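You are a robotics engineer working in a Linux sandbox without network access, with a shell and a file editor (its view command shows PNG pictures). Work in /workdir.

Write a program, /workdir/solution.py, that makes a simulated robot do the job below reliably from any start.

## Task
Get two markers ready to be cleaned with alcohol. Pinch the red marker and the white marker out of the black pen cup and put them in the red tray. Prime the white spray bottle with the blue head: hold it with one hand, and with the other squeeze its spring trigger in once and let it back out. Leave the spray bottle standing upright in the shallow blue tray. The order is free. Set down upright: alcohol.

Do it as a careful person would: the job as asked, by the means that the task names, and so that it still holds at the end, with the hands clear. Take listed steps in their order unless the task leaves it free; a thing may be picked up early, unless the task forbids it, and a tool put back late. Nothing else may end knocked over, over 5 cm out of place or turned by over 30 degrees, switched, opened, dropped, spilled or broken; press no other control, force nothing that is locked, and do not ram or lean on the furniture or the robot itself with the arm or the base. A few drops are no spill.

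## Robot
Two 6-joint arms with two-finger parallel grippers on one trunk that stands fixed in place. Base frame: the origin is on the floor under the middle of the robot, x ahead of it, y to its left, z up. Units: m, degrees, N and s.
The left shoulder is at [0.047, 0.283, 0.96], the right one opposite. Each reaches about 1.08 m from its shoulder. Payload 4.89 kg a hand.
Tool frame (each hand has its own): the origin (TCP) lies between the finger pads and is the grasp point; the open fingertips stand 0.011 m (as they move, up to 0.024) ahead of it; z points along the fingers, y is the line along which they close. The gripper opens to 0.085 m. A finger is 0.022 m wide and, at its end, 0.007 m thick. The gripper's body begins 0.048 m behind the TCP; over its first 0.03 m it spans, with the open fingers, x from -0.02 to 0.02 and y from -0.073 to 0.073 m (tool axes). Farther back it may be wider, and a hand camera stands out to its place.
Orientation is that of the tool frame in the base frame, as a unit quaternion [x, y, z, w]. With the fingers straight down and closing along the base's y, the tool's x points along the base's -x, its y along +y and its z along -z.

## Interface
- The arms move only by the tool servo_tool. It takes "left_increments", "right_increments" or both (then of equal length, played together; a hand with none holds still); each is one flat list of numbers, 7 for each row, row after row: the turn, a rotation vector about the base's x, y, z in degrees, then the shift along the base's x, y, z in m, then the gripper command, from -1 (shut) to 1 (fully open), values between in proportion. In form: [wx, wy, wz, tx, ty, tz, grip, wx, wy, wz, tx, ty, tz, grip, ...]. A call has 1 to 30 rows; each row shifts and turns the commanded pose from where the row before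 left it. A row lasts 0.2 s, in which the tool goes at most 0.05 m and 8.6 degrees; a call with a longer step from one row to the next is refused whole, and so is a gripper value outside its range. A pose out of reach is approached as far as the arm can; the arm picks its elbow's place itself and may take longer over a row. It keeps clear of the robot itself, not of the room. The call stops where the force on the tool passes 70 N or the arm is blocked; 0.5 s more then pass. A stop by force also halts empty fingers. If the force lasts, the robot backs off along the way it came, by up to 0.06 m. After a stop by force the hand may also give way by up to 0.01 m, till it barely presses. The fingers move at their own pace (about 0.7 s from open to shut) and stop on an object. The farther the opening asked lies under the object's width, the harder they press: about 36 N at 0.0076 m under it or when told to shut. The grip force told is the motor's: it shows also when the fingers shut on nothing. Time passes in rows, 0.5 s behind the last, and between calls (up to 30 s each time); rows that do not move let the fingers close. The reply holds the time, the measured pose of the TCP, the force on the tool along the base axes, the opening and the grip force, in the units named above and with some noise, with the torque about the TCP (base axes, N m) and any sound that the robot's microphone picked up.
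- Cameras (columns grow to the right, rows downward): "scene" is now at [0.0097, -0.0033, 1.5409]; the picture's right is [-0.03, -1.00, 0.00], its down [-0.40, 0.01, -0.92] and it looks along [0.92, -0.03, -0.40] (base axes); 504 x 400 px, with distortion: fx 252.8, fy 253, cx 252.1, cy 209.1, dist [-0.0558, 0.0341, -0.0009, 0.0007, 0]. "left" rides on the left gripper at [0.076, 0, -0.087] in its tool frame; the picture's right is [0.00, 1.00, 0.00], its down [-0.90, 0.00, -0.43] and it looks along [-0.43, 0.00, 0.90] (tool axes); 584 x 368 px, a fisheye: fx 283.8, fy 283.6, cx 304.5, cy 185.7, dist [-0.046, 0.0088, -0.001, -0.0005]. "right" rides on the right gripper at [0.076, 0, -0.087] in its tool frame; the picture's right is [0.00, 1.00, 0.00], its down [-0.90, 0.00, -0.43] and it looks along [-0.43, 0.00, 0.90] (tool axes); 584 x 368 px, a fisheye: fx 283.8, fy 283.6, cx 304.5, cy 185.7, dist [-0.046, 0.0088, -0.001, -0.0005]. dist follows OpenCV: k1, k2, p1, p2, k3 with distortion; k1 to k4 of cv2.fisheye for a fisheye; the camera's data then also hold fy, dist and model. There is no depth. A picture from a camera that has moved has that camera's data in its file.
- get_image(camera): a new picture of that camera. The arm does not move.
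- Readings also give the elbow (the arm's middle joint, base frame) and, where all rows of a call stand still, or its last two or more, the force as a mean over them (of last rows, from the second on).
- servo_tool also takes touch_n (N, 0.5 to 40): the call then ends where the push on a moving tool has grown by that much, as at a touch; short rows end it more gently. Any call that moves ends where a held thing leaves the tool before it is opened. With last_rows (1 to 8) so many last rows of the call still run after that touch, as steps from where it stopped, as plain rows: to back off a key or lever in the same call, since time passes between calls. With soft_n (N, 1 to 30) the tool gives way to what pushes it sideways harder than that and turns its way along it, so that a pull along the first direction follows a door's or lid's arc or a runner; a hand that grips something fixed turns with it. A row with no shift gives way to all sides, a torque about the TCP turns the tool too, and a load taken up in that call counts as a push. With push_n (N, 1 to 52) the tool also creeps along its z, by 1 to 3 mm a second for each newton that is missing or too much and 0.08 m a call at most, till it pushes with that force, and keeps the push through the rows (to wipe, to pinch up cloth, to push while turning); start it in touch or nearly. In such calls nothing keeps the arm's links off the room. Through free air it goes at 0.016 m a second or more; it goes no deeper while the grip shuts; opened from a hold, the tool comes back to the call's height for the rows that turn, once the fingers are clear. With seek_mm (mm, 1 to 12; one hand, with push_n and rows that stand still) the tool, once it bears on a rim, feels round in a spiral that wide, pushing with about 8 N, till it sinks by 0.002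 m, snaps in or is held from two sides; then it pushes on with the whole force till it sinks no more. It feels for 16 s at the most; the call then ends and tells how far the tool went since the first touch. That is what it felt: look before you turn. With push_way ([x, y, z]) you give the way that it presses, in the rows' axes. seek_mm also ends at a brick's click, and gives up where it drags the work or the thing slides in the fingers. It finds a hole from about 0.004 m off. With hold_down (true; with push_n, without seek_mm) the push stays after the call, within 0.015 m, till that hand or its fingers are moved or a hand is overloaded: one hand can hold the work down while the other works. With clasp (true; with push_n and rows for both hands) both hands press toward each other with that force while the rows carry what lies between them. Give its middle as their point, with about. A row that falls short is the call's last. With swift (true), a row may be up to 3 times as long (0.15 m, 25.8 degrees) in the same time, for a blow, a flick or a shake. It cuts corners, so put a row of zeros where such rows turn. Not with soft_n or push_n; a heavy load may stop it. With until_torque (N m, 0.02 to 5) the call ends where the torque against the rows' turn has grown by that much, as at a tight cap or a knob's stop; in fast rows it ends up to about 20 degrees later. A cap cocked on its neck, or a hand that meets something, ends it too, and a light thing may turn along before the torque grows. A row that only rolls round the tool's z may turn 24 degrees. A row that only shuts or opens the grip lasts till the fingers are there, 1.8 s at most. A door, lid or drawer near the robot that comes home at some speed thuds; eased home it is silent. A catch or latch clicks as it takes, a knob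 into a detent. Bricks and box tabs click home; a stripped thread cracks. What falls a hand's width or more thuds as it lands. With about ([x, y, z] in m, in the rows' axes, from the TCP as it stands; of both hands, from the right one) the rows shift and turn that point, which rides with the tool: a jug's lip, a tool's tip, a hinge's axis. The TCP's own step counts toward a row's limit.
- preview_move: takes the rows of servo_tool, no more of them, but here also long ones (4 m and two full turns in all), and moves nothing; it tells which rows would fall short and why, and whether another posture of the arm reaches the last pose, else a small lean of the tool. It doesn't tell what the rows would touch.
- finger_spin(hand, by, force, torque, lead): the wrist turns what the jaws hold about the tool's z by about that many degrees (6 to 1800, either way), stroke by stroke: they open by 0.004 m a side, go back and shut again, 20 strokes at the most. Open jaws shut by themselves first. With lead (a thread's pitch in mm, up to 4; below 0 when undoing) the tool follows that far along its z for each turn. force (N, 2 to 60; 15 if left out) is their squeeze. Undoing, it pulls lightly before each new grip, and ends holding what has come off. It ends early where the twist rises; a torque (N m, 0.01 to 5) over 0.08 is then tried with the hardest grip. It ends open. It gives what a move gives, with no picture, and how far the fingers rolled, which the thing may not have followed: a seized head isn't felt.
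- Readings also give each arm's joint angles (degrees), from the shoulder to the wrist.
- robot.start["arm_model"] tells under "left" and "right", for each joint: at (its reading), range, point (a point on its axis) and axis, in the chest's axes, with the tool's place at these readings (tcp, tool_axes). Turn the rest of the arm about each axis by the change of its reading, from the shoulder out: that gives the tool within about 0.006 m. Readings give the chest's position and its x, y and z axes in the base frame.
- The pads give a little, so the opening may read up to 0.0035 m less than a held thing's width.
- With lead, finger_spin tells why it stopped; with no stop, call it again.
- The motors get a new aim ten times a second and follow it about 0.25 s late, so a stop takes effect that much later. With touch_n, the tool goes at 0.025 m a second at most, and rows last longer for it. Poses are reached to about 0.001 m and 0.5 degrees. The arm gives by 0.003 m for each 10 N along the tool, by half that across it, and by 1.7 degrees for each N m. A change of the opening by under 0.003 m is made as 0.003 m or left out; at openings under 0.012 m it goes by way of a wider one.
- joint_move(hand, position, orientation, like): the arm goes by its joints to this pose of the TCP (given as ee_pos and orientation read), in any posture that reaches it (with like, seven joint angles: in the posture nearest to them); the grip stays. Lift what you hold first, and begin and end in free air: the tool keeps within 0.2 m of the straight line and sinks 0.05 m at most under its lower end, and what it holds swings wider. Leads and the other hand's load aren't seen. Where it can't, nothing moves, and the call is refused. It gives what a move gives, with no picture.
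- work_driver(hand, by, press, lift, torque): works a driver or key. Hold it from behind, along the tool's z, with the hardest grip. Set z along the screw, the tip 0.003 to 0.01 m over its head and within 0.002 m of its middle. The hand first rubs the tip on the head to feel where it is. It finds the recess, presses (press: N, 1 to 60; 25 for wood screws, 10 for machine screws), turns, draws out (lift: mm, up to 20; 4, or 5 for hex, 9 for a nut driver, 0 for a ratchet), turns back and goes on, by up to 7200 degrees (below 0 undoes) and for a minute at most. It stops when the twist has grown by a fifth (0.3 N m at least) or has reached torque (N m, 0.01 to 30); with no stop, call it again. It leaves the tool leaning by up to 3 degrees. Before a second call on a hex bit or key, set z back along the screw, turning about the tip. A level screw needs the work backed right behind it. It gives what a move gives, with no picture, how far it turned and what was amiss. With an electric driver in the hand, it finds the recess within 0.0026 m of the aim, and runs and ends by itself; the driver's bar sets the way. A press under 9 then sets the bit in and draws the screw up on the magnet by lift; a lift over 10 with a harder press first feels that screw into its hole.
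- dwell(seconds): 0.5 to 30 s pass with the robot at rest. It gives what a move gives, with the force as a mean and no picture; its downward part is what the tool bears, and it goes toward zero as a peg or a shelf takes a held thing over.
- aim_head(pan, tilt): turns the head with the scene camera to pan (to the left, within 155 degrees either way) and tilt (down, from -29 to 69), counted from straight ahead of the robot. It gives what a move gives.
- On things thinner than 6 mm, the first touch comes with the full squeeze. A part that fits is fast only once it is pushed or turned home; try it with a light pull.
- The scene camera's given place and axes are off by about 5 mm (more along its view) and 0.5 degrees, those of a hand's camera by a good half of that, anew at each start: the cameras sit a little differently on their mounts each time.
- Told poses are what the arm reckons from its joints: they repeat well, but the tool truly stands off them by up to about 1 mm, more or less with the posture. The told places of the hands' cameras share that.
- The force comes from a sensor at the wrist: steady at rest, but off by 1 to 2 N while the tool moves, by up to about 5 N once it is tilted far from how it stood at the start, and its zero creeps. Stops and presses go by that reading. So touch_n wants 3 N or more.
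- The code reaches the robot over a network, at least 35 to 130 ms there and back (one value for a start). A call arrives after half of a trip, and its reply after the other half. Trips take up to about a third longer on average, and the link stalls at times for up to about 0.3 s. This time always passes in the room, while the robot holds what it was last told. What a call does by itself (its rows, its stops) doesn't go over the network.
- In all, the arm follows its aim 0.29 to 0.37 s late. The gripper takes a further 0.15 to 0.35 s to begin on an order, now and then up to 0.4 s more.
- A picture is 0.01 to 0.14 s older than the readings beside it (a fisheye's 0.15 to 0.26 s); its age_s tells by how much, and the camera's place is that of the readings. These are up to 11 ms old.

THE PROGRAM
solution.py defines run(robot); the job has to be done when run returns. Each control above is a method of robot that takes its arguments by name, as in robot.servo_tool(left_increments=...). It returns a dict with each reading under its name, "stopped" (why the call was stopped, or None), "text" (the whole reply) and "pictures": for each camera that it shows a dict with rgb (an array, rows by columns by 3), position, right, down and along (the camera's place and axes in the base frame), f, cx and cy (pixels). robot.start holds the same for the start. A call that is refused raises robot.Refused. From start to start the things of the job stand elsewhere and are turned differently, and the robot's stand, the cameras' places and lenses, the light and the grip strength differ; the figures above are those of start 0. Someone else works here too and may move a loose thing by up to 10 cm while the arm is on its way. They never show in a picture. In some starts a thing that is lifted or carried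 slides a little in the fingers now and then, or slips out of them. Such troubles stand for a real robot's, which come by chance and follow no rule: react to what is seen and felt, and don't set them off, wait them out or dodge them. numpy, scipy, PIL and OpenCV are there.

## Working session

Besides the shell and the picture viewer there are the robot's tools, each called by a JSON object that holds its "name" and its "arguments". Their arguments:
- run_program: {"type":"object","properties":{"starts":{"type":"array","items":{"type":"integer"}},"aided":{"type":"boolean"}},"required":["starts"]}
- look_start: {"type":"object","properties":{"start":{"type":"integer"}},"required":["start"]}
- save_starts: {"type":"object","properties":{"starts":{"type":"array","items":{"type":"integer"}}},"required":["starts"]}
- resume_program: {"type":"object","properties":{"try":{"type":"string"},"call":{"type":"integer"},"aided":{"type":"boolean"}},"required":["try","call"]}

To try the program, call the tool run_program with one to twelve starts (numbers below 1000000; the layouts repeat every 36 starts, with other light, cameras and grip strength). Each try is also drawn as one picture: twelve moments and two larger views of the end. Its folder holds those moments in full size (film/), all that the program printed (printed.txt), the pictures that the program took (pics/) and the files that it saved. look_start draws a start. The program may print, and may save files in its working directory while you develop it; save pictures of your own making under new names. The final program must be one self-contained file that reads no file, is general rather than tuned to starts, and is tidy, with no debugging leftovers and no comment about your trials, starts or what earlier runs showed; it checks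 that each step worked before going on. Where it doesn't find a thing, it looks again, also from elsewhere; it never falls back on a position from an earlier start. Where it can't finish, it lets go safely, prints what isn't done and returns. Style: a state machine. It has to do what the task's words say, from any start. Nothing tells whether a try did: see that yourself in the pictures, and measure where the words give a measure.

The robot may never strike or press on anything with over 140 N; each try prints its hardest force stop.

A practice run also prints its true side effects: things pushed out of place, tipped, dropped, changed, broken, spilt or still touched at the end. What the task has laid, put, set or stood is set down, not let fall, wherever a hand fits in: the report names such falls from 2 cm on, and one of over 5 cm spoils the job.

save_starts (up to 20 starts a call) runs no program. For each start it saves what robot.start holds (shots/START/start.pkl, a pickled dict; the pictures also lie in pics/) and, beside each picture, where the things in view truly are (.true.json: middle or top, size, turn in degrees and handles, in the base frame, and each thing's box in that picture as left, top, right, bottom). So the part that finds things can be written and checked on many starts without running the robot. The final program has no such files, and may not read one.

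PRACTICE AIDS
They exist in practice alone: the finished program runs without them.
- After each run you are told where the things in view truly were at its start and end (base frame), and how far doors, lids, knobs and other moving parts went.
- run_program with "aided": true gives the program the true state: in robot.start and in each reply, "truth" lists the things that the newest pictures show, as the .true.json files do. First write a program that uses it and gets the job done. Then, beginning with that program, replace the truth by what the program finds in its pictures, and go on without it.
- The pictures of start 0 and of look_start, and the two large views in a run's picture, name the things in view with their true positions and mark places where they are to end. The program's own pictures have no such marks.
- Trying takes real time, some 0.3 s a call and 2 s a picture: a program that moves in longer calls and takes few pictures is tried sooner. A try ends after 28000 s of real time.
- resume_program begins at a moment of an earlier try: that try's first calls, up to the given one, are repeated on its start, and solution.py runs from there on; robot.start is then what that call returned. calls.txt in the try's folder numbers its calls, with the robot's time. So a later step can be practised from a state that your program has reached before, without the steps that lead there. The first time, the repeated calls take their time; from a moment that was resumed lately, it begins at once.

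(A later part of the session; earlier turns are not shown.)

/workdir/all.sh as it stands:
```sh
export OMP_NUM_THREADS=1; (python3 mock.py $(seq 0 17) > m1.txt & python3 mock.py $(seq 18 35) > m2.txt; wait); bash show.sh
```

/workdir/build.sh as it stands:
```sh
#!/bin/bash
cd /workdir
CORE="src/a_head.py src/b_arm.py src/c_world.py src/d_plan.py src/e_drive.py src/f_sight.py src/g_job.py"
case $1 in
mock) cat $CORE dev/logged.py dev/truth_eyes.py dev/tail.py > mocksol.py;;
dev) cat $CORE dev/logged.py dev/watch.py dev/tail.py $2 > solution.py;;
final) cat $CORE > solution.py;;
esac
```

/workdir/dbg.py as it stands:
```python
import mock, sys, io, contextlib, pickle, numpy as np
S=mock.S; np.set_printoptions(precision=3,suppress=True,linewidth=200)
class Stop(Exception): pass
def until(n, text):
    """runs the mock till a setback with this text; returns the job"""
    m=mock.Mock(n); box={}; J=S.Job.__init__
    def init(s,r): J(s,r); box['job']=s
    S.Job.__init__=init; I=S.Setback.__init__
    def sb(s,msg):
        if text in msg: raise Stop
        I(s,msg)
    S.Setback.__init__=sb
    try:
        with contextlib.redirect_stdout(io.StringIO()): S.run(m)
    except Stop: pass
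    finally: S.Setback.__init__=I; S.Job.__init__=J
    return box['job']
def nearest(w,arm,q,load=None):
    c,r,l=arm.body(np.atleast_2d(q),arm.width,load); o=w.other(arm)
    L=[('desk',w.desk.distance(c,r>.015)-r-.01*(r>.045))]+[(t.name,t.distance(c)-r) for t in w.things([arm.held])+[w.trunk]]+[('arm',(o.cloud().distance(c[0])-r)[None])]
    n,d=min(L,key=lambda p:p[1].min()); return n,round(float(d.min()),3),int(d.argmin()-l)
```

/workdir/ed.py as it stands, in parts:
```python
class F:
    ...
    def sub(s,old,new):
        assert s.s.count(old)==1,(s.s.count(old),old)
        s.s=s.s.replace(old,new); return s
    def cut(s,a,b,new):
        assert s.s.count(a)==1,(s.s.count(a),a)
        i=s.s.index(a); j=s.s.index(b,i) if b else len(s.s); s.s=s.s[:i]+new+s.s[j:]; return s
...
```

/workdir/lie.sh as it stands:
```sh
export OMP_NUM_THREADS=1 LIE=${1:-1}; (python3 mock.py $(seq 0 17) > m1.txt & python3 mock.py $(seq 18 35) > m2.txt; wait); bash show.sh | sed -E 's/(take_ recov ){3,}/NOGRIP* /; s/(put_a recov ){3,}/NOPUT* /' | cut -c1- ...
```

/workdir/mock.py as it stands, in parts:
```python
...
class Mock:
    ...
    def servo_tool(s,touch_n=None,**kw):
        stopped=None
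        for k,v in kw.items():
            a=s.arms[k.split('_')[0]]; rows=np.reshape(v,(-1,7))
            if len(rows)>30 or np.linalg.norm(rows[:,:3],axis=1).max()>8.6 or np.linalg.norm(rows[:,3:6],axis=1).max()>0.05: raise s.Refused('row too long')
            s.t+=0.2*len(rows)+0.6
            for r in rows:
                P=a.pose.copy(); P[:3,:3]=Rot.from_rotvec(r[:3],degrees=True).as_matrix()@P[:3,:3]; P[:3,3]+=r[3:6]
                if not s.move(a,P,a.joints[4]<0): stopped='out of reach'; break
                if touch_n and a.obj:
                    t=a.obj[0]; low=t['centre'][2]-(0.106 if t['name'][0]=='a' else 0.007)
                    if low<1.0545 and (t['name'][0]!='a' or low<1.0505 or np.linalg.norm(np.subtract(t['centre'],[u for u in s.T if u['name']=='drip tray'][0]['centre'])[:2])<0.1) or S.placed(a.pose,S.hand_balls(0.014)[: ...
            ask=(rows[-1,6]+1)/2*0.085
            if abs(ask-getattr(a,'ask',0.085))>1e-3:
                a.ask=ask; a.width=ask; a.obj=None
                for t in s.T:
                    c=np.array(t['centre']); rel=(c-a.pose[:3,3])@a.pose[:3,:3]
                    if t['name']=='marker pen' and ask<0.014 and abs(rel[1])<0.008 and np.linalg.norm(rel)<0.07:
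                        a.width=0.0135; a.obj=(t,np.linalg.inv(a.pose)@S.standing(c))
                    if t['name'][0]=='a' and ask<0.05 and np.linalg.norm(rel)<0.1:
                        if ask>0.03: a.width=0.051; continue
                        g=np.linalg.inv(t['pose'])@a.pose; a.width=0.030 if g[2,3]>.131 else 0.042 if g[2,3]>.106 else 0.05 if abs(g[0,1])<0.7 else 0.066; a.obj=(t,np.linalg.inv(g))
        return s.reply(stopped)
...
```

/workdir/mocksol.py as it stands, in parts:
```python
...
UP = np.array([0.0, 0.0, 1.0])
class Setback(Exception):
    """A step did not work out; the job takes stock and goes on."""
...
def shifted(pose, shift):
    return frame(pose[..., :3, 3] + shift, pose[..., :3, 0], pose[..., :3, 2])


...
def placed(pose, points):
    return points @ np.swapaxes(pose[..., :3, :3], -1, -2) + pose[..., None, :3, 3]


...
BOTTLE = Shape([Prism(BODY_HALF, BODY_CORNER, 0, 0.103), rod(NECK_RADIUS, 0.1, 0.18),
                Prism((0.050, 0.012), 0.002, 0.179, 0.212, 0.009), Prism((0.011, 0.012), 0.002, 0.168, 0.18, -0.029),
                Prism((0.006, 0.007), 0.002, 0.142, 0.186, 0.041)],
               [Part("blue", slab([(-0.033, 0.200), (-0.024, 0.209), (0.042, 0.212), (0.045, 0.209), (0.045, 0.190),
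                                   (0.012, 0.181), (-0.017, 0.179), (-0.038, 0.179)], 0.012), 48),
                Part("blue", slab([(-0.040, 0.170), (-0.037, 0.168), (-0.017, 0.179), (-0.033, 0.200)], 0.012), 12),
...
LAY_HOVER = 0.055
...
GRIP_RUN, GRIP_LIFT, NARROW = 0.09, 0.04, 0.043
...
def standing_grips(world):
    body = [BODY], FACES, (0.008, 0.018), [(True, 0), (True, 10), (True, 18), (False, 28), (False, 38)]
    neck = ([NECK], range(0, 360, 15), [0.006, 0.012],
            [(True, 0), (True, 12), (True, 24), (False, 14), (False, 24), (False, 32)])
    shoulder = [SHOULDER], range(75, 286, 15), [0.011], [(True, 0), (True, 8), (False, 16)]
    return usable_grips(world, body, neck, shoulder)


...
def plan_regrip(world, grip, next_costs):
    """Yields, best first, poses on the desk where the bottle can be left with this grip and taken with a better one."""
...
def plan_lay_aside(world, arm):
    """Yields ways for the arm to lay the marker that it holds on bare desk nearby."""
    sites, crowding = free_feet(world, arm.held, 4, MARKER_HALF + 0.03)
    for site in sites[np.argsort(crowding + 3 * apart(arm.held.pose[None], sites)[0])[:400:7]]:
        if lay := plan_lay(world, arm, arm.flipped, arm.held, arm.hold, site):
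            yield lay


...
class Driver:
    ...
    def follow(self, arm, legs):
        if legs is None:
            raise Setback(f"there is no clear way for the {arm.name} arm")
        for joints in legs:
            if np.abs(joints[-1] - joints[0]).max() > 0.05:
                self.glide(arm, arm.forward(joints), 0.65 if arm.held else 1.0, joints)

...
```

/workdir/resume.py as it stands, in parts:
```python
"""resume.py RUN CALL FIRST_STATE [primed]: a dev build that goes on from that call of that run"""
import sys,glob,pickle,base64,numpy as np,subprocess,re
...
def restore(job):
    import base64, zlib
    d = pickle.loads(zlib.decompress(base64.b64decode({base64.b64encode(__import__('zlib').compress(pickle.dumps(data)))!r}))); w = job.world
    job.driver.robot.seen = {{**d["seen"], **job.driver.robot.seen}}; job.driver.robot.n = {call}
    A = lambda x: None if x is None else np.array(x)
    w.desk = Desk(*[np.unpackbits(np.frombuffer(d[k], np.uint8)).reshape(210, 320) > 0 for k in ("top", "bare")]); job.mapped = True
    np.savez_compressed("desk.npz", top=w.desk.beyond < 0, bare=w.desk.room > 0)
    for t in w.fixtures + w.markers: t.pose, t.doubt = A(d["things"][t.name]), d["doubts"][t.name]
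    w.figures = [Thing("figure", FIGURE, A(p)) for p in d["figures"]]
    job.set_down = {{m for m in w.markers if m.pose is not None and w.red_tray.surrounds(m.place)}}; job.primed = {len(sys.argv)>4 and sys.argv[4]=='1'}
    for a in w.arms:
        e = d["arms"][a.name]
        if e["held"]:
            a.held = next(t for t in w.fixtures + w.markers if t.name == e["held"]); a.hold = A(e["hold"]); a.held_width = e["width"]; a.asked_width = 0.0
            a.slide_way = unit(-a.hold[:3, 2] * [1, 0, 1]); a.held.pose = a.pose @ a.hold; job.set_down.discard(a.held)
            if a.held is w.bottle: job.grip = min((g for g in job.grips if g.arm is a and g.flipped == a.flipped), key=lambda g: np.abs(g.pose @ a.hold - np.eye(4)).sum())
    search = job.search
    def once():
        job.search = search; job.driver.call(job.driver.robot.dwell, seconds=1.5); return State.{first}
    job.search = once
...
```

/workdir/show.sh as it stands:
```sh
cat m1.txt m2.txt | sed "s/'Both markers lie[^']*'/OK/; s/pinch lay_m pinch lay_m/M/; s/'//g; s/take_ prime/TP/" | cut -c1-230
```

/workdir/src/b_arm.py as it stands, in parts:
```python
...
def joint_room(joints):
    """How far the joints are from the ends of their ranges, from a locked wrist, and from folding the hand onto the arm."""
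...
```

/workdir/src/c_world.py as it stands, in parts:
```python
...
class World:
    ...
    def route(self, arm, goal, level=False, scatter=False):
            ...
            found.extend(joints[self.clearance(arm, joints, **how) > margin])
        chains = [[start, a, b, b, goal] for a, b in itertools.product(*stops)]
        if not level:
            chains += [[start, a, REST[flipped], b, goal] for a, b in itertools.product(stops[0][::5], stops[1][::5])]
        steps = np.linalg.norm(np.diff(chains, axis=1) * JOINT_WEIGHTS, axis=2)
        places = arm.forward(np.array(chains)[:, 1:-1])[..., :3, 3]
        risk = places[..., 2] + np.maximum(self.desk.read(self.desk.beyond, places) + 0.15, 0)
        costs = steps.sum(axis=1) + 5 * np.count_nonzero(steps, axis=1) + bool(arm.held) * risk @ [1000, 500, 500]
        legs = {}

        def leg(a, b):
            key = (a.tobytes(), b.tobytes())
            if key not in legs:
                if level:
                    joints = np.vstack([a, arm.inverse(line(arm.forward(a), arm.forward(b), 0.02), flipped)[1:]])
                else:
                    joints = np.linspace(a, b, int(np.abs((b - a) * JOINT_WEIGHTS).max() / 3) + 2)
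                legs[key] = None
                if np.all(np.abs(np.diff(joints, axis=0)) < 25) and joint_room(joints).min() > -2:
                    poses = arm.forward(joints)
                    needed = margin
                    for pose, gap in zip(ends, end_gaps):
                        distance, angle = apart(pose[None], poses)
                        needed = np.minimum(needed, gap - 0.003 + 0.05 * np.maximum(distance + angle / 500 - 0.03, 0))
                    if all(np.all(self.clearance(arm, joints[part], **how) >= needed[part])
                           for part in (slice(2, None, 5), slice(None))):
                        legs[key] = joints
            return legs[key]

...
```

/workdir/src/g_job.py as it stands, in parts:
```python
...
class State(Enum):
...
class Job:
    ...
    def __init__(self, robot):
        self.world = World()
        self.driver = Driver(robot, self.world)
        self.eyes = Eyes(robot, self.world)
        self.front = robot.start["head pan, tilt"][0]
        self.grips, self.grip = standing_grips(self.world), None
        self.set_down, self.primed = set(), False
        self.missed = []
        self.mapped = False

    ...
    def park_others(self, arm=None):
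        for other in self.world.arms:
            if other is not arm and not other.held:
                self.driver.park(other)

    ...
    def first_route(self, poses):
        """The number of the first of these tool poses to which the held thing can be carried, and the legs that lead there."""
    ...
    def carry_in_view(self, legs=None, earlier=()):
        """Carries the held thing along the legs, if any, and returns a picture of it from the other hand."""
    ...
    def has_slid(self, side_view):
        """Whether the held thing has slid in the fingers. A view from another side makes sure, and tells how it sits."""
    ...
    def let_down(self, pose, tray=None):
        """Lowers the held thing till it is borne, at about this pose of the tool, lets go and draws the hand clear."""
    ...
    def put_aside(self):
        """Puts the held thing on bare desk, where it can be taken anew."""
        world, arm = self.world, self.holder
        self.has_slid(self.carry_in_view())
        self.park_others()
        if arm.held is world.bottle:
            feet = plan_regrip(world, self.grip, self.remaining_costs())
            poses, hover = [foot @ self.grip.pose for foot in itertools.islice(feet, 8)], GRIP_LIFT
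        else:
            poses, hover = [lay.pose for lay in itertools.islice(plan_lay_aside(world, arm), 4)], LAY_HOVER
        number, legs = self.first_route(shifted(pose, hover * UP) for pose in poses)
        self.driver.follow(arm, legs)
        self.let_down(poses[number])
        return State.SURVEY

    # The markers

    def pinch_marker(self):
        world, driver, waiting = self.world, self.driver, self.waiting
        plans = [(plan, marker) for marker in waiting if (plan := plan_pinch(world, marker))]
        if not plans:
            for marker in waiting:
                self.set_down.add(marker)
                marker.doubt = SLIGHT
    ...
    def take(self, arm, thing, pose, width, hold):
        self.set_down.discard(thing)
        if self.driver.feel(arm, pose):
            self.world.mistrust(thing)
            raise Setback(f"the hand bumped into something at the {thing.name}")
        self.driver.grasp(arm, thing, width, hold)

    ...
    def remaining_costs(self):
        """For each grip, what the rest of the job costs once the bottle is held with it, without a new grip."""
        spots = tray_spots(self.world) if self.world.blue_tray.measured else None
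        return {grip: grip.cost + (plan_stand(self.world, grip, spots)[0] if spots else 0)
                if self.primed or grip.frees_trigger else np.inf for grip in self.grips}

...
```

```bash
cd /workdir && grep -n "def best_grip" -A42 src/g_job.py
```

```text
312:    def best_grip(self):
313-        """The grip with which to take the bottle now, if there is one that the job can go on from."""
314-        world, remaining = self.world, self.remaining_costs()
315-        if world.bottle.upright:
316-            regrip = min(*remaining.values(), 100) + REGRIP_COST
317-            after = {grip: min(cost, regrip + grip.cost + 1.5 * (not grip.frees_trigger and not self.primed))
318-                     for grip, cost in remaining.items()}
319-        else:
320-            after = {grip: grip.cost + 4 * (grip.width < 2 * BODY_HALF[1])
321-                     for grip in self.grips + fetching_grips(world) if grip.fetches or not grip.flipped}
322-        costs = {grip: 2 * grip_cost(world, grip, world.bottle.pose[None])[0] + cost + whim
323-                 for (grip, cost), whim in zip(after.items(), world.whim(len(after)))}
324-        for grip in sorted(costs, key=costs.get)[:8]:
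325-            if np.isfinite(costs[grip]) and (world.bottle.upright or any(True for _ in plan_regrip(world, grip, remaining))):
326-                return grip
327-        return None
328-
329-    def take_bottle(self):
330-        driver, bottle, lying = self.driver, self.world.bottle, not self.world.bottle.upright
331-        grip = self.grip = self.best_grip()
332-        if not grip:
333-            self.world.mistrust(bottle)
334-            raise Setback("there is no way to grip the bottle")
335-        arm, pose = grip.arm, bottle.pose @ grip.pose
336-        self.park_others(arm)
337-        driver.set_width(arm, grip.opening)
338-        driver.travel(arm, arm.inverse(backed(pose, GRIP_RUN), grip.flipped))
339-        self.confirm(bottle, [self.eyes.shoot(arm.name)])
340-        self.take(arm, bottle, pose, grip.width, np.linalg.inv(grip.pose))
341-        driver.straight(arm, shifted(arm.pose, GRIP_LIFT * UP))
342-        if lying or not (self.primed or grip.frees_trigger):
343-            return State.PUT_ASIDE
344-        return State.STAND_BOTTLE if self.primed else State.PRIME_BOTTLE
345-
346-    def prime_bottle(self):
347-        world, driver, bottle = self.world, self.driver, self.world.bottle
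348-        holder, presser = self.holder, world.other(self.holder)
349-        driver.travel(presser, REST[True])
350-        driver.set_width(presser, OPEN)
351-        plans = list(itertools.islice(plan_priming(world, self.grip), 6))
352-        number, legs = self.first_route(foot @ self.grip.pose for foot, _ in plans)
353-        reach = plans[number][1]
354-        driver.follow(holder, legs)
```

```bash
cd /workdir && cat > e10.py <<'EOF'
from ed import F
with F('src/g_job.py') as f:
    f.sub('''    def best_grip(self):
''','''    def needs_regrip(self, grip):
        return not (self.world.bottle.upright and (self.primed or grip.frees_trigger))

    def best_grip(self):
''')
    f.sub('''            if np.isfinite(costs[grip]) and (world.bottle.upright or any(True for _ in plan_regrip(world, grip, remaining))):
                return grip
''','''            if np.isfinite(costs[grip]):
                if not self.needs_regrip(grip) or next(plan_regrip(world, grip, remaining), None) is not None:
                    return grip
''')
    f.sub("        driver, bottle, lying = self.driver, self.world.bottle, not self.world.bottle.upright\n","        driver, bottle = self.driver, self.world.bottle\n")
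    f.sub("        self.take(arm, bottle, pose, grip.width, np.linalg.inv(grip.pose))\n","        self.taken_from = bottle.pose\n        self.take(arm, bottle, pose, grip.width, np.linalg.inv(grip.pose))\n")
    f.sub("        if lying or not (self.primed or grip.frees_trigger):\n","        if self.needs_regrip(grip):\n")
    f.sub("        self.grips, self.grip = standing_grips(self.world), None\n","        self.grips = standing_grips(self.world)\n        self.grip = self.taken_from = None\n")
    f.cut('''        """Puts the held thing on bare desk''','''    # The markers''','''        """Puts the held thing on bare desk, where it can be taken anew; or else the bottle back where it was."""
        world, arm = self.world, self.holder
        self.has_slid(self.carry_in_view())
        self.park_others()
        if bottle := arm.held is world.bottle:
            feet = [*itertools.islice(plan_regrip(world, self.grip, self.remaining_costs()), 8), self.taken_from]
            poses, hover = [foot @ self.grip.pose for foot in feet], GRIP_LIFT
        else:
            poses, hover = [lay.pose for lay in itertools.islice(plan_lay_aside(world, arm), 4)], LAY_HOVER
        number, legs = self.first_route(shifted(pose, hover * UP) for pose in poses)
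        self.driver.follow(arm, legs)
        self.let_down(poses[number])
        if bottle and number == len(poses) - 1:
            raise Setback("the bottle had to be put back")
        return State.SURVEY

''')
with F('resume.py') as f:
    f.sub("    search = job.search\n","    job.taken_from = w.bottle.pose; search = job.search\n")
EOF
python3 e10.py; ./build.sh mock; bash all.sh | cut -c1-170 | grep "recov\|EXC"; cat m1.txt m2.txt | grep -c "Both"
```

```text
36
```

```bash
cd /workdir && bash lie.sh 1 | grep -v "take_ put_a \(take_ put_a \)\?TP stand \(put_a take_ stand \)\?finis"; ./build.sh dev dev/shift.py
```

```text
4 2 22s robot 408s NOGRIP* take_ finis [SETBACK there is no way to gri
10 2 25s robot 385s NOGRIP* take_ finis [SETBACK there is no way to gr
16 3 6s robot 118s take_ put_a recov recov recov recov recov recov recov recov recov recov recov recov recov recov finis [gripl75/0F, SETBACK the left arm did not arrive: out of reach, PUT_ASIDE: the 
23 3 24s robot 385s NOGRIP* take_ finis [SETBACK there is no way to gr
26 0 24s robot 411s NOGRIP* take_ finis [SETBACK there is no way to gr
27 2 24s robot 380s NOGRIP* take_ finis [SETBACK there is no way to gr
30 1 25s robot 399s NOGRIP* take_ finis [SETBACK there is no way to gr
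35 1 25s robot 414s NOGRIP* take_ finis [SETBACK there is no way to gr
```

```bash
cd /workdir && LIE=1 python3 mock.py -v 16 | grep -v "cpu\|view\|HOLD" | awk '/take_bottle/{f=1} f' | cut -c1-170 | head -30; cat kin.py | grep -n "def ok" -A5; cat > d1.py <<'EOF'
from dbg import *
job=until(16,'did not arrive'); w=job.world; a=w.arms[0]; print(a.joints,S.joint_room(a.joints))
EOF
LIE=1 python3 d1.py
```

```text
== take_bottle
  [38] servo_tool t=82.4 [('r', 21)] L[0.3372, 0.3555, 1.4576] 0.0851/0 R[0.3372, -0.3556, 1.4577] 0.0851/0 
  [39] servo_tool t=87.4 [('l', 22)] L[0.7641, 0.062, 1.1899] 0.0851/0 R[0.3372, -0.3556, 1.4577] 0.0851/0 
  [40] get_image left
  [41] servo_tool t=92.0 [('l', 20)] L[0.7754, 0.0646, 1.1005] 0.0851/0 R[0.3372, -0.3556, 1.4577] 0.0851/0 
  [42] servo_tool t=94.0 [('l', 7)] L[0.7754, 0.0646, 1.1005] 0.05/35 R[0.3372, -0.3556, 1.4577] 0.0851/0 
  [43] servo_tool t=96.0 [('l', 7)] L[0.7754, 0.0646, 1.1405] 0.05/35 R[0.3372, -0.3556, 1.4577] 0.0851/0 
gripl75/0F
== put_aside
  [44] servo_tool t=100.6 [('r', 20)] L[0.7754, 0.0646, 1.1405] 0.05/35 R[0.7196, -0.1734, 1.2474] 0.0851/0 
  [45] get_image right
  [46] get_image left
  [47] servo_tool t=105.2 [('r', 20)] L[0.7754, 0.0646, 1.1405] 0.05/35 R[0.3372, -0.3555, 1.4577] 0.0851/0 
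  [48] servo_tool t=109.2 [('l', 17)] L[0.677, -0.097, 1.1406] 0.05/35 R[0.3372, -0.3555, 1.4577] 0.0851/0 
  [49] servo_tool t=111.2 [('l', 7)] L[0.6769, -0.0969, 1.136] 0.05/35 R[0.3372, -0.3555, 1.4577] 0.0851/0 touch
  [50] servo_tool t=112.8 [('l', 5)] L[0.6769, -0.0969, 1.1367] 0.05/35 R[0.3372, -0.3555, 1.4577] 0.0851/0 
  [51] servo_tool t=114.8 [('l', 7)] L[0.6769, -0.0969, 1.1367] 0.085/0 R[0.3372, -0.3555, 1.4577] 0.0851/0 
  [52] servo_tool t=118.0 [('l', 13)] L[0.669, -0.089, 1.2229] 0.085/0 R[0.3372, -0.3555, 1.4577] 0.0851/0 out of reach
SETBACK the left arm did not arrive: out of reach
   LAST 
PUT_ASIDE: the left arm did not arrive: out of reach
== recover
== survey
SETBACK there is no clear way for the left arm
   LAST 
SURVEY: there is no clear way for the left arm
== recover
== survey
SETBACK there is no clear way for the left arm
   LAST 
33:def ok(q): return q is not None and (q>LIM[:,0]).all() and (q<LIM[:,1]).all()
[ 29.6  49.8   6.8  63.7  88.  -15.3] [149.6   109.8    -3.2   125.7   258.    155.7    90.4    50.2   148.2   204.3    82.    186.3    76.     66.285]
```

```bash
cd /workdir && cat > e11.py <<'EOF'
from ed import F
with F('src/c_world.py') as f:
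    f.sub("and joint_room(joints).min() > -2:","and joint_room(joints).min() > least_room:")
    f.sub("        legs = {}\n","        legs, least_room = {}, min(joint_room(start).min(), 0) - 2\n")
with F('mock.py') as f:
    f.sub("low=t['centre'][2]-(0.106 if t['name'][0]=='a' else 0.007)","low=S.placed(t['pose'],S.BOTTLE.corners)[:,2].min() if t['name'][0]=='a' else t['centre'][2]-0.007")
EOF
python3 e11.py; ./build.sh mock; LIE=1 python3 mock.py 16 1 2| cut -c1-200; ./build.sh dev dev/shift.py
```

```text
16 3 13s robot 321s take_ put_a take_ put_a take_ prime stand finis ['gripl75/0F', 'gripr75/0', 'gripr75/0', 'Both markers lie in the red tray, and the primed spray bottle stands in the blue tray.', '
1 3 16s robot 376s take_ put_a take_ put_a take_ prime stand finis ['gripr14/0F', 'gripl75/0', 'gripl75/0', 'Both markers lie in the red tray, and the primed spray bottle stands in the blue tray.', 'a
2 2 14s robot 346s take_ put_a take_ put_a take_ prime stand finis ['gripr75/180F', 'gripr75/180', 'gripr75/180', 'Both markers lie in the red tray, and the primed spray bottle stands in the blue tray
```

{"name": "run_program", "arguments": {"starts": [90,91,92,93,95,96,97,98], "aided": true}}

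```text
start 90: the program ran to its end; ended at 644 s after 219 calls; force stops 0; side effects: none; picture: runs/024_start90/film.png
truly, at the start (base frame, m): alcohol sprayer middle [0.724, -0.047, 1.156], turned -177.0 degrees; alcohol sprayer trigger middle [0.754, -0.045, 1.217], turned to -0.0 degrees (shut 0.0, open 20.0); drip tray top [0.646, -0.238, 1.054], turned -24.0 degrees; marker pen middle [0.774, 0.13, 1.129], turned 0.0 degrees; red tray middle [0.709, 0.357, 1.067], turned 109.0 degrees; marker pen middle [0.753, 0.142, 1.129], turned 0.0 degrees; wet resin figure middle [0.591, -0.214, 1.08], turned 156.0 degrees; drip tray middle [0.646, -0.238, 1.062], turned -24.0 degrees; pen cup middle [0.76, 0.13, 1.097], turned 0.0 degrees; wet resin figure middle [0.683, -0.254, 1.08], turned 156.0 degrees
truly, at the end (base frame, m): alcohol sprayer middle [0.64, -0.226, 1.16], turned -120.0 degrees; alcohol sprayer trigger middle [0.655, -0.2, 1.221], turned to -0.0 degrees (shut 0.0, open 20.0); drip tray top [0.646, -0.238, 1.054], turned -24.0 degrees; marker pen middle [0.729, 0.366, 1.061], turned 19.0 degrees; red tray middle [0.709, 0.357, 1.067], turned 109.0 degrees; marker pen middle [0.694, 0.351, 1.061], turned -162.0 degrees
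truly, parts that move: alcohol sprayer trigger turns from 0 (shut) to 20 (open) degrees: -0 at the start, -0 to 20 on the way, -0 at the end
SHIFT pinch_marker [ 0.019 -0.056 -0.   ]
PINCH_MARKER: the white marker is not where it was
SHIFT stand_bottle [ 0.037 -0.04  -0.   ]
STAND_BOTTLE: the blue tray is not where it was
Both markers lie in the red tray, and the primed spray bottle stands in the blue tray.

start 91: the program ran to its end; ended at 751 s after 250 calls; force stops 0; side effects: none; picture: runs/024_start91/film.png
truly, at the start (base frame, m): alcohol sprayer middle [1.007, -0.018, 1.156], turned -131.0 degrees; alcohol sprayer trigger middle [1.027, 0.005, 1.217], turned to -0.0 degrees (shut 0.0, open 20.0); drip tray top [0.772, -0.464, 1.054], turned -105.0 degrees; marker pen middle [0.874, 0.13, 1.129], turned 0.0 degrees; red tray middle [0.834, 0.388, 1.067], turned 44.0 degrees; marker pen middle [0.853, 0.142, 1.129], turned 0.0 degrees
truly, at the end (base frame, m): alcohol sprayer middle [0.779, -0.457, 1.16], turned 157.0 degrees; alcohol sprayer trigger middle [0.807, -0.469, 1.221], turned to -0.0 degrees (shut 0.0, open 20.0); drip tray top [0.772, -0.464, 1.054], turned -105.0 degrees; marker pen middle [0.816, 0.409, 1.061], turned 133.0 degrees; red tray middle [0.834, 0.388, 1.067], turned 44.0 degrees; marker pen middle [0.848, 0.372, 1.061], turned 133.0 degrees
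truly, parts that move: alcohol sprayer trigger turns from 0 (shut) to 20 (open) degrees: -0 at the start, -0 to 20 on the way, -0 at the end
SHIFT pinch_marker [ 0.087 -0.04  -0.   ]
PINCH_MARKER: the left arm did not arrive: it fell short
SURVEY: the left arm did not arrive: it fell short
SHIFT lay_marker [-0.039  0.038 -0.   ]
LAY_MARKER: the red tray is not where it was
PINCH_MARKER: there is no way to pinch a marker
Both markers lie in the red tray, and the primed spray bottle stands in the blue tray.

start 92: the program ran to its end; ended at 802 s after 274 calls; force stops 0; side effects: none; picture: runs/024_start92/film.png
truly, at the start (base frame, m): alcohol sprayer middle [1.035, -0.126, 1.156], turned -151.0 degrees; alcohol sprayer trigger middle [1.061, -0.111, 1.217], turned to -0.0 degrees (shut 0.0, open 20.0); drip tray top [0.731, -0.311, 1.054], turned -124.0 degrees; marker pen middle [0.774, 0.08, 1.129], turned 0.0 degrees; red tray middle [0.6, 0.414, 1.067], turned -18.0 degrees; marker pen middle [0.753, 0.092, 1.129], turned 0.0 degrees; wet resin figure middle [0.709, -0.344, 1.08], turned 56.0 degrees; drip tray middle [0.731, -0.311, 1.062], turned -124.0 degrees; wet resin figure middle [0.764, -0.261, 1.08], turned 56.0 degrees
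truly, at the end (base frame, m): alcohol sprayer middle [0.745, -0.307, 1.16], turned 154.0 degrees; alcohol sprayer trigger middle [0.771, -0.32, 1.221], turned to -0.0 degrees (shut 0.0, open 20.0); drip tray top [0.731, -0.311, 1.054], turned -124.0 degrees; marker pen middle [0.606, 0.428, 1.061], turned 71.0 degrees; red tray middle [0.6, 0.414, 1.067], turned -18.0 degrees; marker pen middle [0.591, 0.387, 1.061], turned -110.0 degrees
truly, parts that move: alcohol sprayer trigger turns from 0 (shut) to 20 (open) degrees: -0 at the start, -0 to 20 on the way, -0 at the end
SHIFT pinch_marker [ 0.049  0.022 -0.   ]
PINCH_MARKER: the white marker is not where it was
SHIFT lay_marker [-0.033  0.003 -0.   ]
LAY_MARKER: the red tray is not where it was
Both markers lie in the red tray, and the primed spray bottle stands in the blue tray.

start 93: the program ran to its end; ended at 623 s after 213 calls; force stops 0; side effects: none; picture: runs/024_start93/film.png
truly, at the start (base frame, m): alcohol sprayer middle [0.831, -0.131, 1.156], turned -80.0 degrees; alcohol sprayer trigger middle [0.826, -0.101, 1.217], turned to -0.0 degrees (shut 0.0, open 20.0); drip tray top [0.842, -0.423, 1.054], turned 130.0 degrees; marker pen middle [0.874, 0.13, 1.129], turned 0.0 degrees; red tray middle [0.727, 0.476, 1.067], turned 173.0 degrees; marker pen middle [0.853, 0.142, 1.129], turned 0.0 degrees
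truly, at the end (base frame, m): alcohol sprayer middle [0.838, -0.435, 1.16], turned -154.0 degrees; alcohol sprayer trigger middle [0.865, -0.422, 1.221], turned to -0.0 degrees (shut 0.0, open 20.0); drip tray top [0.842, -0.423, 1.054], turned 130.0 degrees; marker pen middle [0.725, 0.456, 1.061], turned -97.0 degrees; red tray middle [0.727, 0.476, 1.067], turned 173.0 degrees; marker pen middle [0.731, 0.499, 1.061], turned -98.0 degrees
truly, parts that move: alcohol sprayer trigger turns from 0 (shut) to 20 (open) degrees: -0 at the start, -0 to 20 on the way, -0 at the end
SHIFT pinch_marker [-0.049 -0.038 -0.   ]
PINCH_MARKER: the white marker is not where it was
SHIFT take_bottle [-0.03  0.08 -0.  ]
TAKE_BOTTLE: the spray bottle is not where it was
Both markers lie in the red tray, and the primed spray bottle stands in the blue tray.

start 95: the program ran to its end; ended at 748 s after 254 calls; force stops 0; side effects: none; picture: runs/024_start95/film.png
truly, at the start (base frame, m): alcohol sprayer middle [0.847, -0.05, 1.156], turned 131.0 degrees; alcohol sprayer trigger middle [0.866, -0.073, 1.217], turned to -0.0 degrees (shut 0.0, open 20.0); drip tray top [0.819, -0.372, 1.054], turned 39.0 degrees; marker pen middle [0.824, 0.18, 1.129], turned 0.0 degrees; red tray middle [0.849, 0.525, 1.067], turned 80.0 degrees; marker pen middle [0.803, 0.192, 1.129], turned 0.0 degrees
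truly, at the end (base frame, m): alcohol sprayer middle [0.816, -0.386, 1.16], turned 137.0 degrees; alcohol sprayer trigger middle [0.838, -0.407, 1.221], turned to -0.0 degrees (shut 0.0, open 20.0); drip tray top [0.819, -0.372, 1.054], turned 39.0 degrees; marker pen middle [0.868, 0.52, 1.061], turned -10.0 degrees; red tray middle [0.849, 0.525, 1.067], turned 80.0 degrees; marker pen middle [0.825, 0.527, 1.061], turned -10.0 degrees
truly, parts that move: alcohol sprayer trigger turns from 0 (shut) to 20 (open) degrees: -0 at the start, -0 to 20 on the way, -0 at the end
SHIFT pinch_marker [ 0.032 -0.061 -0.   ]
PINCH_MARKER: the white marker is not where it was
SHIFT stand_bottle [ 0.025  0.026 -0.   ]
STAND_BOTTLE: the blue tray is not where it was
Both markers lie in the red tray, and the primed spray bottle stands in the blue tray.

start 96: the program ran to its end; ended at 513 s after 175 calls; force stops 0; side effects: none; picture: runs/024_start96/film.png
truly, at the start (base frame, m): alcohol sprayer middle [0.92, -0.061, 1.156], turned -164.0 degrees; drip tray top [0.692, -0.036, 1.054], turned -12.0 degrees; marker pen middle [0.824, 0.13, 1.129], turned 0.0 degrees; red tray middle [0.633, 0.29, 1.067], turned 73.0 degrees; marker pen middle [0.803, 0.142, 1.129], turned 0.0 degrees; wet resin figure middle [0.633, -0.023, 1.08], turned 168.0 degrees; drip tray middle [0.692, -0.036, 1.062], turned -12.0 degrees; wet resin figure middle [0.731, -0.045, 1.08], turned 168.0 degrees; pen cup middle [0.81, 0.13, 1.097], turned 0.0 degrees
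truly, at the end (base frame, m): alcohol sprayer middle [0.687, -0.025, 1.16], turned -110.0 degrees; alcohol sprayer trigger middle [0.697, 0.003, 1.221], turned to -0.0 degrees (shut 0.0, open 20.0); drip tray top [0.692, -0.036, 1.054], turned -12.0 degrees; marker pen middle [0.654, 0.283, 1.061], turned -18.0 degrees; red tray middle [0.633, 0.29, 1.067], turned 73.0 degrees; marker pen middle [0.618, 0.295, 1.061], turned 161.0 degrees
truly, parts that move: alcohol sprayer trigger turns from 0 (shut) to 20 (open) degrees: -0 at the start, -0 to 20 on the way, -0 at the end
SHIFT pinch_marker [ 0.061  0.076 -0.   ]
PINCH_MARKER: the white marker is not where it was
SHIFT take_bottle [-0.037 -0.004 -0.   ]
TAKE_BOTTLE: the spray bottle is not where it was
Both markers lie in the red tray, and the primed spray bottle stands in the blue tray.

start 97: the program ran to its end; ended at 857 s after 285 calls; force stops 0; side effects: none; picture: runs/024_start97/film.png
truly, at the start (base frame, m): alcohol sprayer middle [0.78, -0.178, 1.156], turned -112.0 degrees; alcohol sprayer trigger middle [0.791, -0.151, 1.217], turned to -0.0 degrees (shut 0.0, open 20.0); drip tray top [0.8, -0.379, 1.054], turned -87.0 degrees; marker pen middle [0.774, 0.13, 1.129], turned 0.0 degrees; red tray middle [0.707, 0.391, 1.067], turned 134.0 degrees; marker pen middle [0.753, 0.142, 1.129], turned 0.0 degrees; wet resin figure middle [0.797, -0.319, 1.08], turned 93.0 degrees; pen cup middle [0.76, 0.13, 1.097], turned 0.0 degrees
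truly, at the end (base frame, m): alcohol sprayer middle [0.806, -0.37, 1.16], turned -177.0 degrees; alcohol sprayer trigger middle [0.836, -0.368, 1.221], turned to -0.0 degrees (shut 0.0, open 20.0); drip tray top [0.8, -0.379, 1.054], turned -87.0 degrees; marker pen middle [0.719, 0.401, 1.061], turned -137.0 degrees; red tray middle [0.707, 0.391, 1.067], turned 134.0 degrees; marker pen middle [0.693, 0.38, 1.061], turned -137.0 degrees
truly, parts that move: alcohol sprayer trigger turns from 0 (shut) to 20 (open) degrees: -0 at the start, -0 to 20 on the way, -0 at the end
SHIFT pinch_marker [-0.012 -0.097 -0.   ]
PINCH_MARKER: the white marker is not where it was
SHIFT stand_bottle [-0.05   0.061 -0.   ]
STAND_BOTTLE: the blue tray is not where it was
Both markers lie in the red tray, and the primed spray bottle stands in the blue tray.

start 98: the program ran to its end; ended at 712 s after 238 calls; force stops 0; side effects: none; picture: runs/024_start98/film.png
truly, at the start (base frame, m): alcohol sprayer middle [0.942, -0.104, 1.156], turned -41.0 degrees; alcohol sprayer trigger middle [0.919, -0.085, 1.217], turned to -0.0 degrees (shut 0.0, open 20.0); drip tray top [0.977, -0.3, 1.054], turned -143.0 degrees; marker pen middle [0.874, 0.08, 1.129], turned 0.0 degrees; red tray middle [0.859, 0.366, 1.067], turned -105.0 degrees; marker pen middle [0.853, 0.092, 1.129], turned 0.0 degrees
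truly, at the end (base frame, m): alcohol sprayer middle [0.978, -0.287, 1.16], turned -54.0 degrees; alcohol sprayer trigger middle [0.961, -0.262, 1.221], turned to -0.0 degrees (shut 0.0, open 20.0); drip tray top [0.977, -0.3, 1.054], turned -143.0 degrees; marker pen middle [0.878, 0.361, 1.061], turned -20.0 degrees; red tray middle [0.86, 0.366, 1.067], turned -105.0 degrees; marker pen middle [0.842, 0.37, 1.061], turned -16.0 degrees
truly, parts that move: alcohol sprayer trigger turns from 0 (shut) to 20 (open) degrees: -0 at the start, -0 to 20 on the way, -0 at the end
SHIFT take_bottle [ 0.04   0.058 -0.   ]
TAKE_BOTTLE: the spray bottle is not where it was
SHIFT stand_bottle [-0.063 -0.031 -0.   ]
STAND_BOTTLE: the spray bottle touched something above the floor of the blue tray
Both markers lie in the red tray, and the primed spray bottle stands in the blue tray.
```

```bash
cd /workdir && grep -v "cpu" runs/024_start91/log.txt | grep -B5 -A3 "SETBACK the left" | awk '{ if ($0 ~ /LAST/) print substr($0,1,330) " ... " substr($0,length($0)-420); else print substr($0,1,200)}'; grep -v "^  \[\|^      \|cpu\|LAST" runs/024_start91/log.txt | grep -B14 -A12 "no way to pinch" | cut -c1-170; grep -B8 "SETBACK the spray bottle touched" runs/024_start98/log.txt | cut -c1-200
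```

```text
== pinch_marker
  [38] servo_tool t=99.5 [('r', 26)] L[0.3375, 0.3556, 1.4576] 0.0851/0.0 R[0.3376, -0.3559, 1.4573] 0.0851/0.0 
  [39] servo_tool t=102.2 [('l', 7)] L[0.3375, 0.3556, 1.4576] 0.04/0.1 R[0.3376, -0.3558, 1.4573] 0.0851/0.0 
  [40] servo_tool t=108.0 [('l', 25)] L[0.8722, 0.1361, 1.2227] 0.0407/1.8 R[0.3365, -0.3553, 1.4577] 0.0851/0.1 
        marker pe [0.875, 0.121, 1.129] y-2.0 t7 
SETBACK the left arm did not arrive: it fell short
   LAST t: 108.0 / left_ee_pos: [0.8722, 0.1361, 1.2227] / left_orientation: [0.224, 0.831, -0.138, 0.491] / left_wrist_force: [-0.1, -2.5, 17.1] / left_moment: [-0.63, -0.17, 0.1] / left_grip_width: 0.0407 / left_grip_force: 1.8 / left_joint angles: [3.7, 28.7, 0.0, 73.0, 160.2, 66.4, -13.1] / left_elbow: [0.263, 0.3999, 1.3331 ... 0.1, 0.0] / right_moment: [-0.02, 0.05, 0.01] / right_grip_width: 0.0851 / right_grip_force: 0.1 / right_joint angles: [-15.0, -10.0, 0.0, 45.0, 35.0, 90.0, 0.0] / right_elbow: [-0.0099, -0.3941, 1.3791] / left joints allow a turn about the tool's z of: [160.0, -180.0] / chest position: [-0.0004, -0.0, 0.96] / chest axes: [[1.0, 0.0, 0.0006], [0.0, 1.0, 0.0002], [-0.0006, -0.0002, 1.0]] / head pan, tilt: [-28.6, 35.0]
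== recover
== survey
  [41] servo_tool t=113.9 [('l', 25)] L[0.3395, 0.3577, 1.4466] 0.04/0.0 R[0.3374, -0.3552, 1.4574] 0.0851/0.2 
        marker pe [0.852, 0.124, 1.116] y-154.0 t38  | marker pe [0.851, 0.143, 1.129] y0.0 t1 
SETBACK the left arm did not arrive: it fell short
   LAST t: 113.9 / left_ee_pos: [0.3395, 0.3577, 1.4466] / left_orientation: [-0.128, 0.992, 0.004, -0.01] / left_wrist_force: [0.2, 0.5, 0.2] / left_moment: [-0.04, 0.05, 0.0] / left_grip_width: 0.04 / left_grip_force: 0.0 / left_joint angles: [-14.7, -10.5, 0.0, 47.6, 36.0, 90.6, 0.0] / left_elbow: [-0.013, 0.394, 1.3778] / ri ... force: [0.1, 0.2, 0.0] / right_moment: [-0.03, 0.03, -0.02] / right_grip_width: 0.0851 / right_grip_force: 0.2 / right_joint angles: [-14.9, -10.0, 0.0, 45.0, 35.0, 90.0, 0.0] / right_elbow: [-0.009, -0.3941, 1.3791] / left joints allow a turn about the tool's z of: [170.0, -170.0] / chest position: [0.0001, 0.0001, 0.96] / chest axes: [[1.0, 0.0, 0.0], [0.0, 1.0, 0.0], [0.0, 0.0, 1.0]] / head pan, tilt: [-28.6, 35.0]
== recover
== survey
  * moved? spray bottle False 0.63/1.00 d16
  * moved? red tray False 0.71/1.00 d17
  * moved? pen cup False 0.86/1.00 d16
  * moved? blue tray False 0.58/0.91 d13
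== choose
== measure
  * moved? red tray False 0.77/1.00 d1
  * measure white marker [0.849, 0.372, 1.061] z[0.72, 0.69, 0.0] y44 0.90/1.00 ERR [1, 0, 0] off 1
== choose
== measure
  * moved? pen cup False 0.74/1.00 d1
  * measure red marker [0.853, 0.121, 1.116] z[-0.42, -0.44, 0.79] y-122 0.70/0.51 ERR [1, -3, 0] off 3
== choose
== pinch_marker
SETBACK there is no way to pinch a marker
== recover
== survey
  * moved? spray bottle False 0.63/1.00 d16
  * moved? red tray False 0.72/1.00 d17
  * moved? pen cup False 0.84/1.00 d16
  * moved? blue tray False 0.58/0.91 d13
== choose
== measure
  * moved? pen cup False 0.76/1.00 d1
  * measure red marker [0.847, 0.118, 1.112] z[-0.34, -0.38, 0.86] y-119 0.70/0.60 ERR [-5, -6, -4] off 9
== choose
== pinch_marker
  [173] servo_tool t=516.6 [('r', 7)] L[0.9168, 0.0384, 1.2732] 0.0853/0.1 R[0.9139, -0.319, 1.1941] 0.0499/33.5 
        alcohol s [0.914, -0.318, 1.225] y-46.0 t1  | HOLD [0, -1, 1] F[1.2, 1.2, -3.0]
  [174] get_image left
  [175] get_image right
  * hold slide 0 here 0.44 slid 0.41 swung 0.43 dist [0.47, 0.1] spray bottle [0.919, -0.325, 1.119] z[0.0, 0.0, 1.0] y135 - ERR [0, -2, 0] off 4
  * moved? blue tray False 0.36/0.75 d17
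  [176] servo_tool t=521.4 [('r', 12)] L[0.9167, 0.0385, 1.2733] 0.0853/0.2 R[0.9143, -0.3193, 1.1819] 0.0499/34.2 stopped in row 5 (right hand): the force on the tool changed by as much as was asked
        alcohol s [0.914, -0.318, 1.212] y-46.0 t1  | HOLD [-1, -1, 1] F[1.0, 1.0, -1.5]
SETBACK the spray bottle touched something above the floor of the blue tray
```

```bash
cd /workdir && ls && wc -l src/*.py && cat build.sh
```

```text
R.pkl
R0.pkl
R1.pkl
a.txt
all.sh
all.txt
b.txt
build.sh
cal.py
cal0.pkl
cal1.pkl
cal2.py
col.py
cov.py
cov2.py
d1.py
d2.py
dbg.py
dev
ds.py
e1.py
e10.py
e11.py
e2.py
e3.py
e4.py
e5.py
e6.py
e7.py
e8.py
e9.py
ed.py
ev1.py
ev10.py
ev11.py
ev12.py
ev13.py
ev2.py
ev3.py
ev4.py
ev5.py
ev6.py
ev7.py
ev8.py
ev9.py
explib.py
extra.json
grips.py
gw.py
holds.py
kin.py
lg.sh
lie.sh
m1.txt
m2.txt
mock.py
mocksol.py
mont.py
moved.py
pics
pr.py
rep.py
resume.py
rl.py
runs
samples.pkl
shots
show.sh
solution.py
src
src_v1
src_v2
src_v3
src_v4
start0
summ.py
t.py
t.txt
t1.py
t2.py
t3.py
t4.py
tm.pkl
tm.py
ts.pkl
ts.py
ts2.py
v
v.png
v1.png
vis.py
vl.py
  277 src/a_head.py
  155 src/b_arm.py
  169 src/c_world.py
  333 src/d_plan.py
  139 src/e_drive.py
  360 src/f_sight.py
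  427 src/g_job.py
 1860 total
#!/bin/bash
cd /workdir
CORE="src/a_head.py src/b_arm.py src/c_world.py src/d_plan.py src/e_drive.py src/f_sight.py src/g_job.py"
case $1 in
mock) cat $CORE dev/logged.py dev/truth_eyes.py dev/tail.py > mocksol.py;;
dev) cat $CORE dev/logged.py dev/watch.py dev/tail.py $2 > solution.py;;
final) cat $CORE > solution.py;;
esac
```

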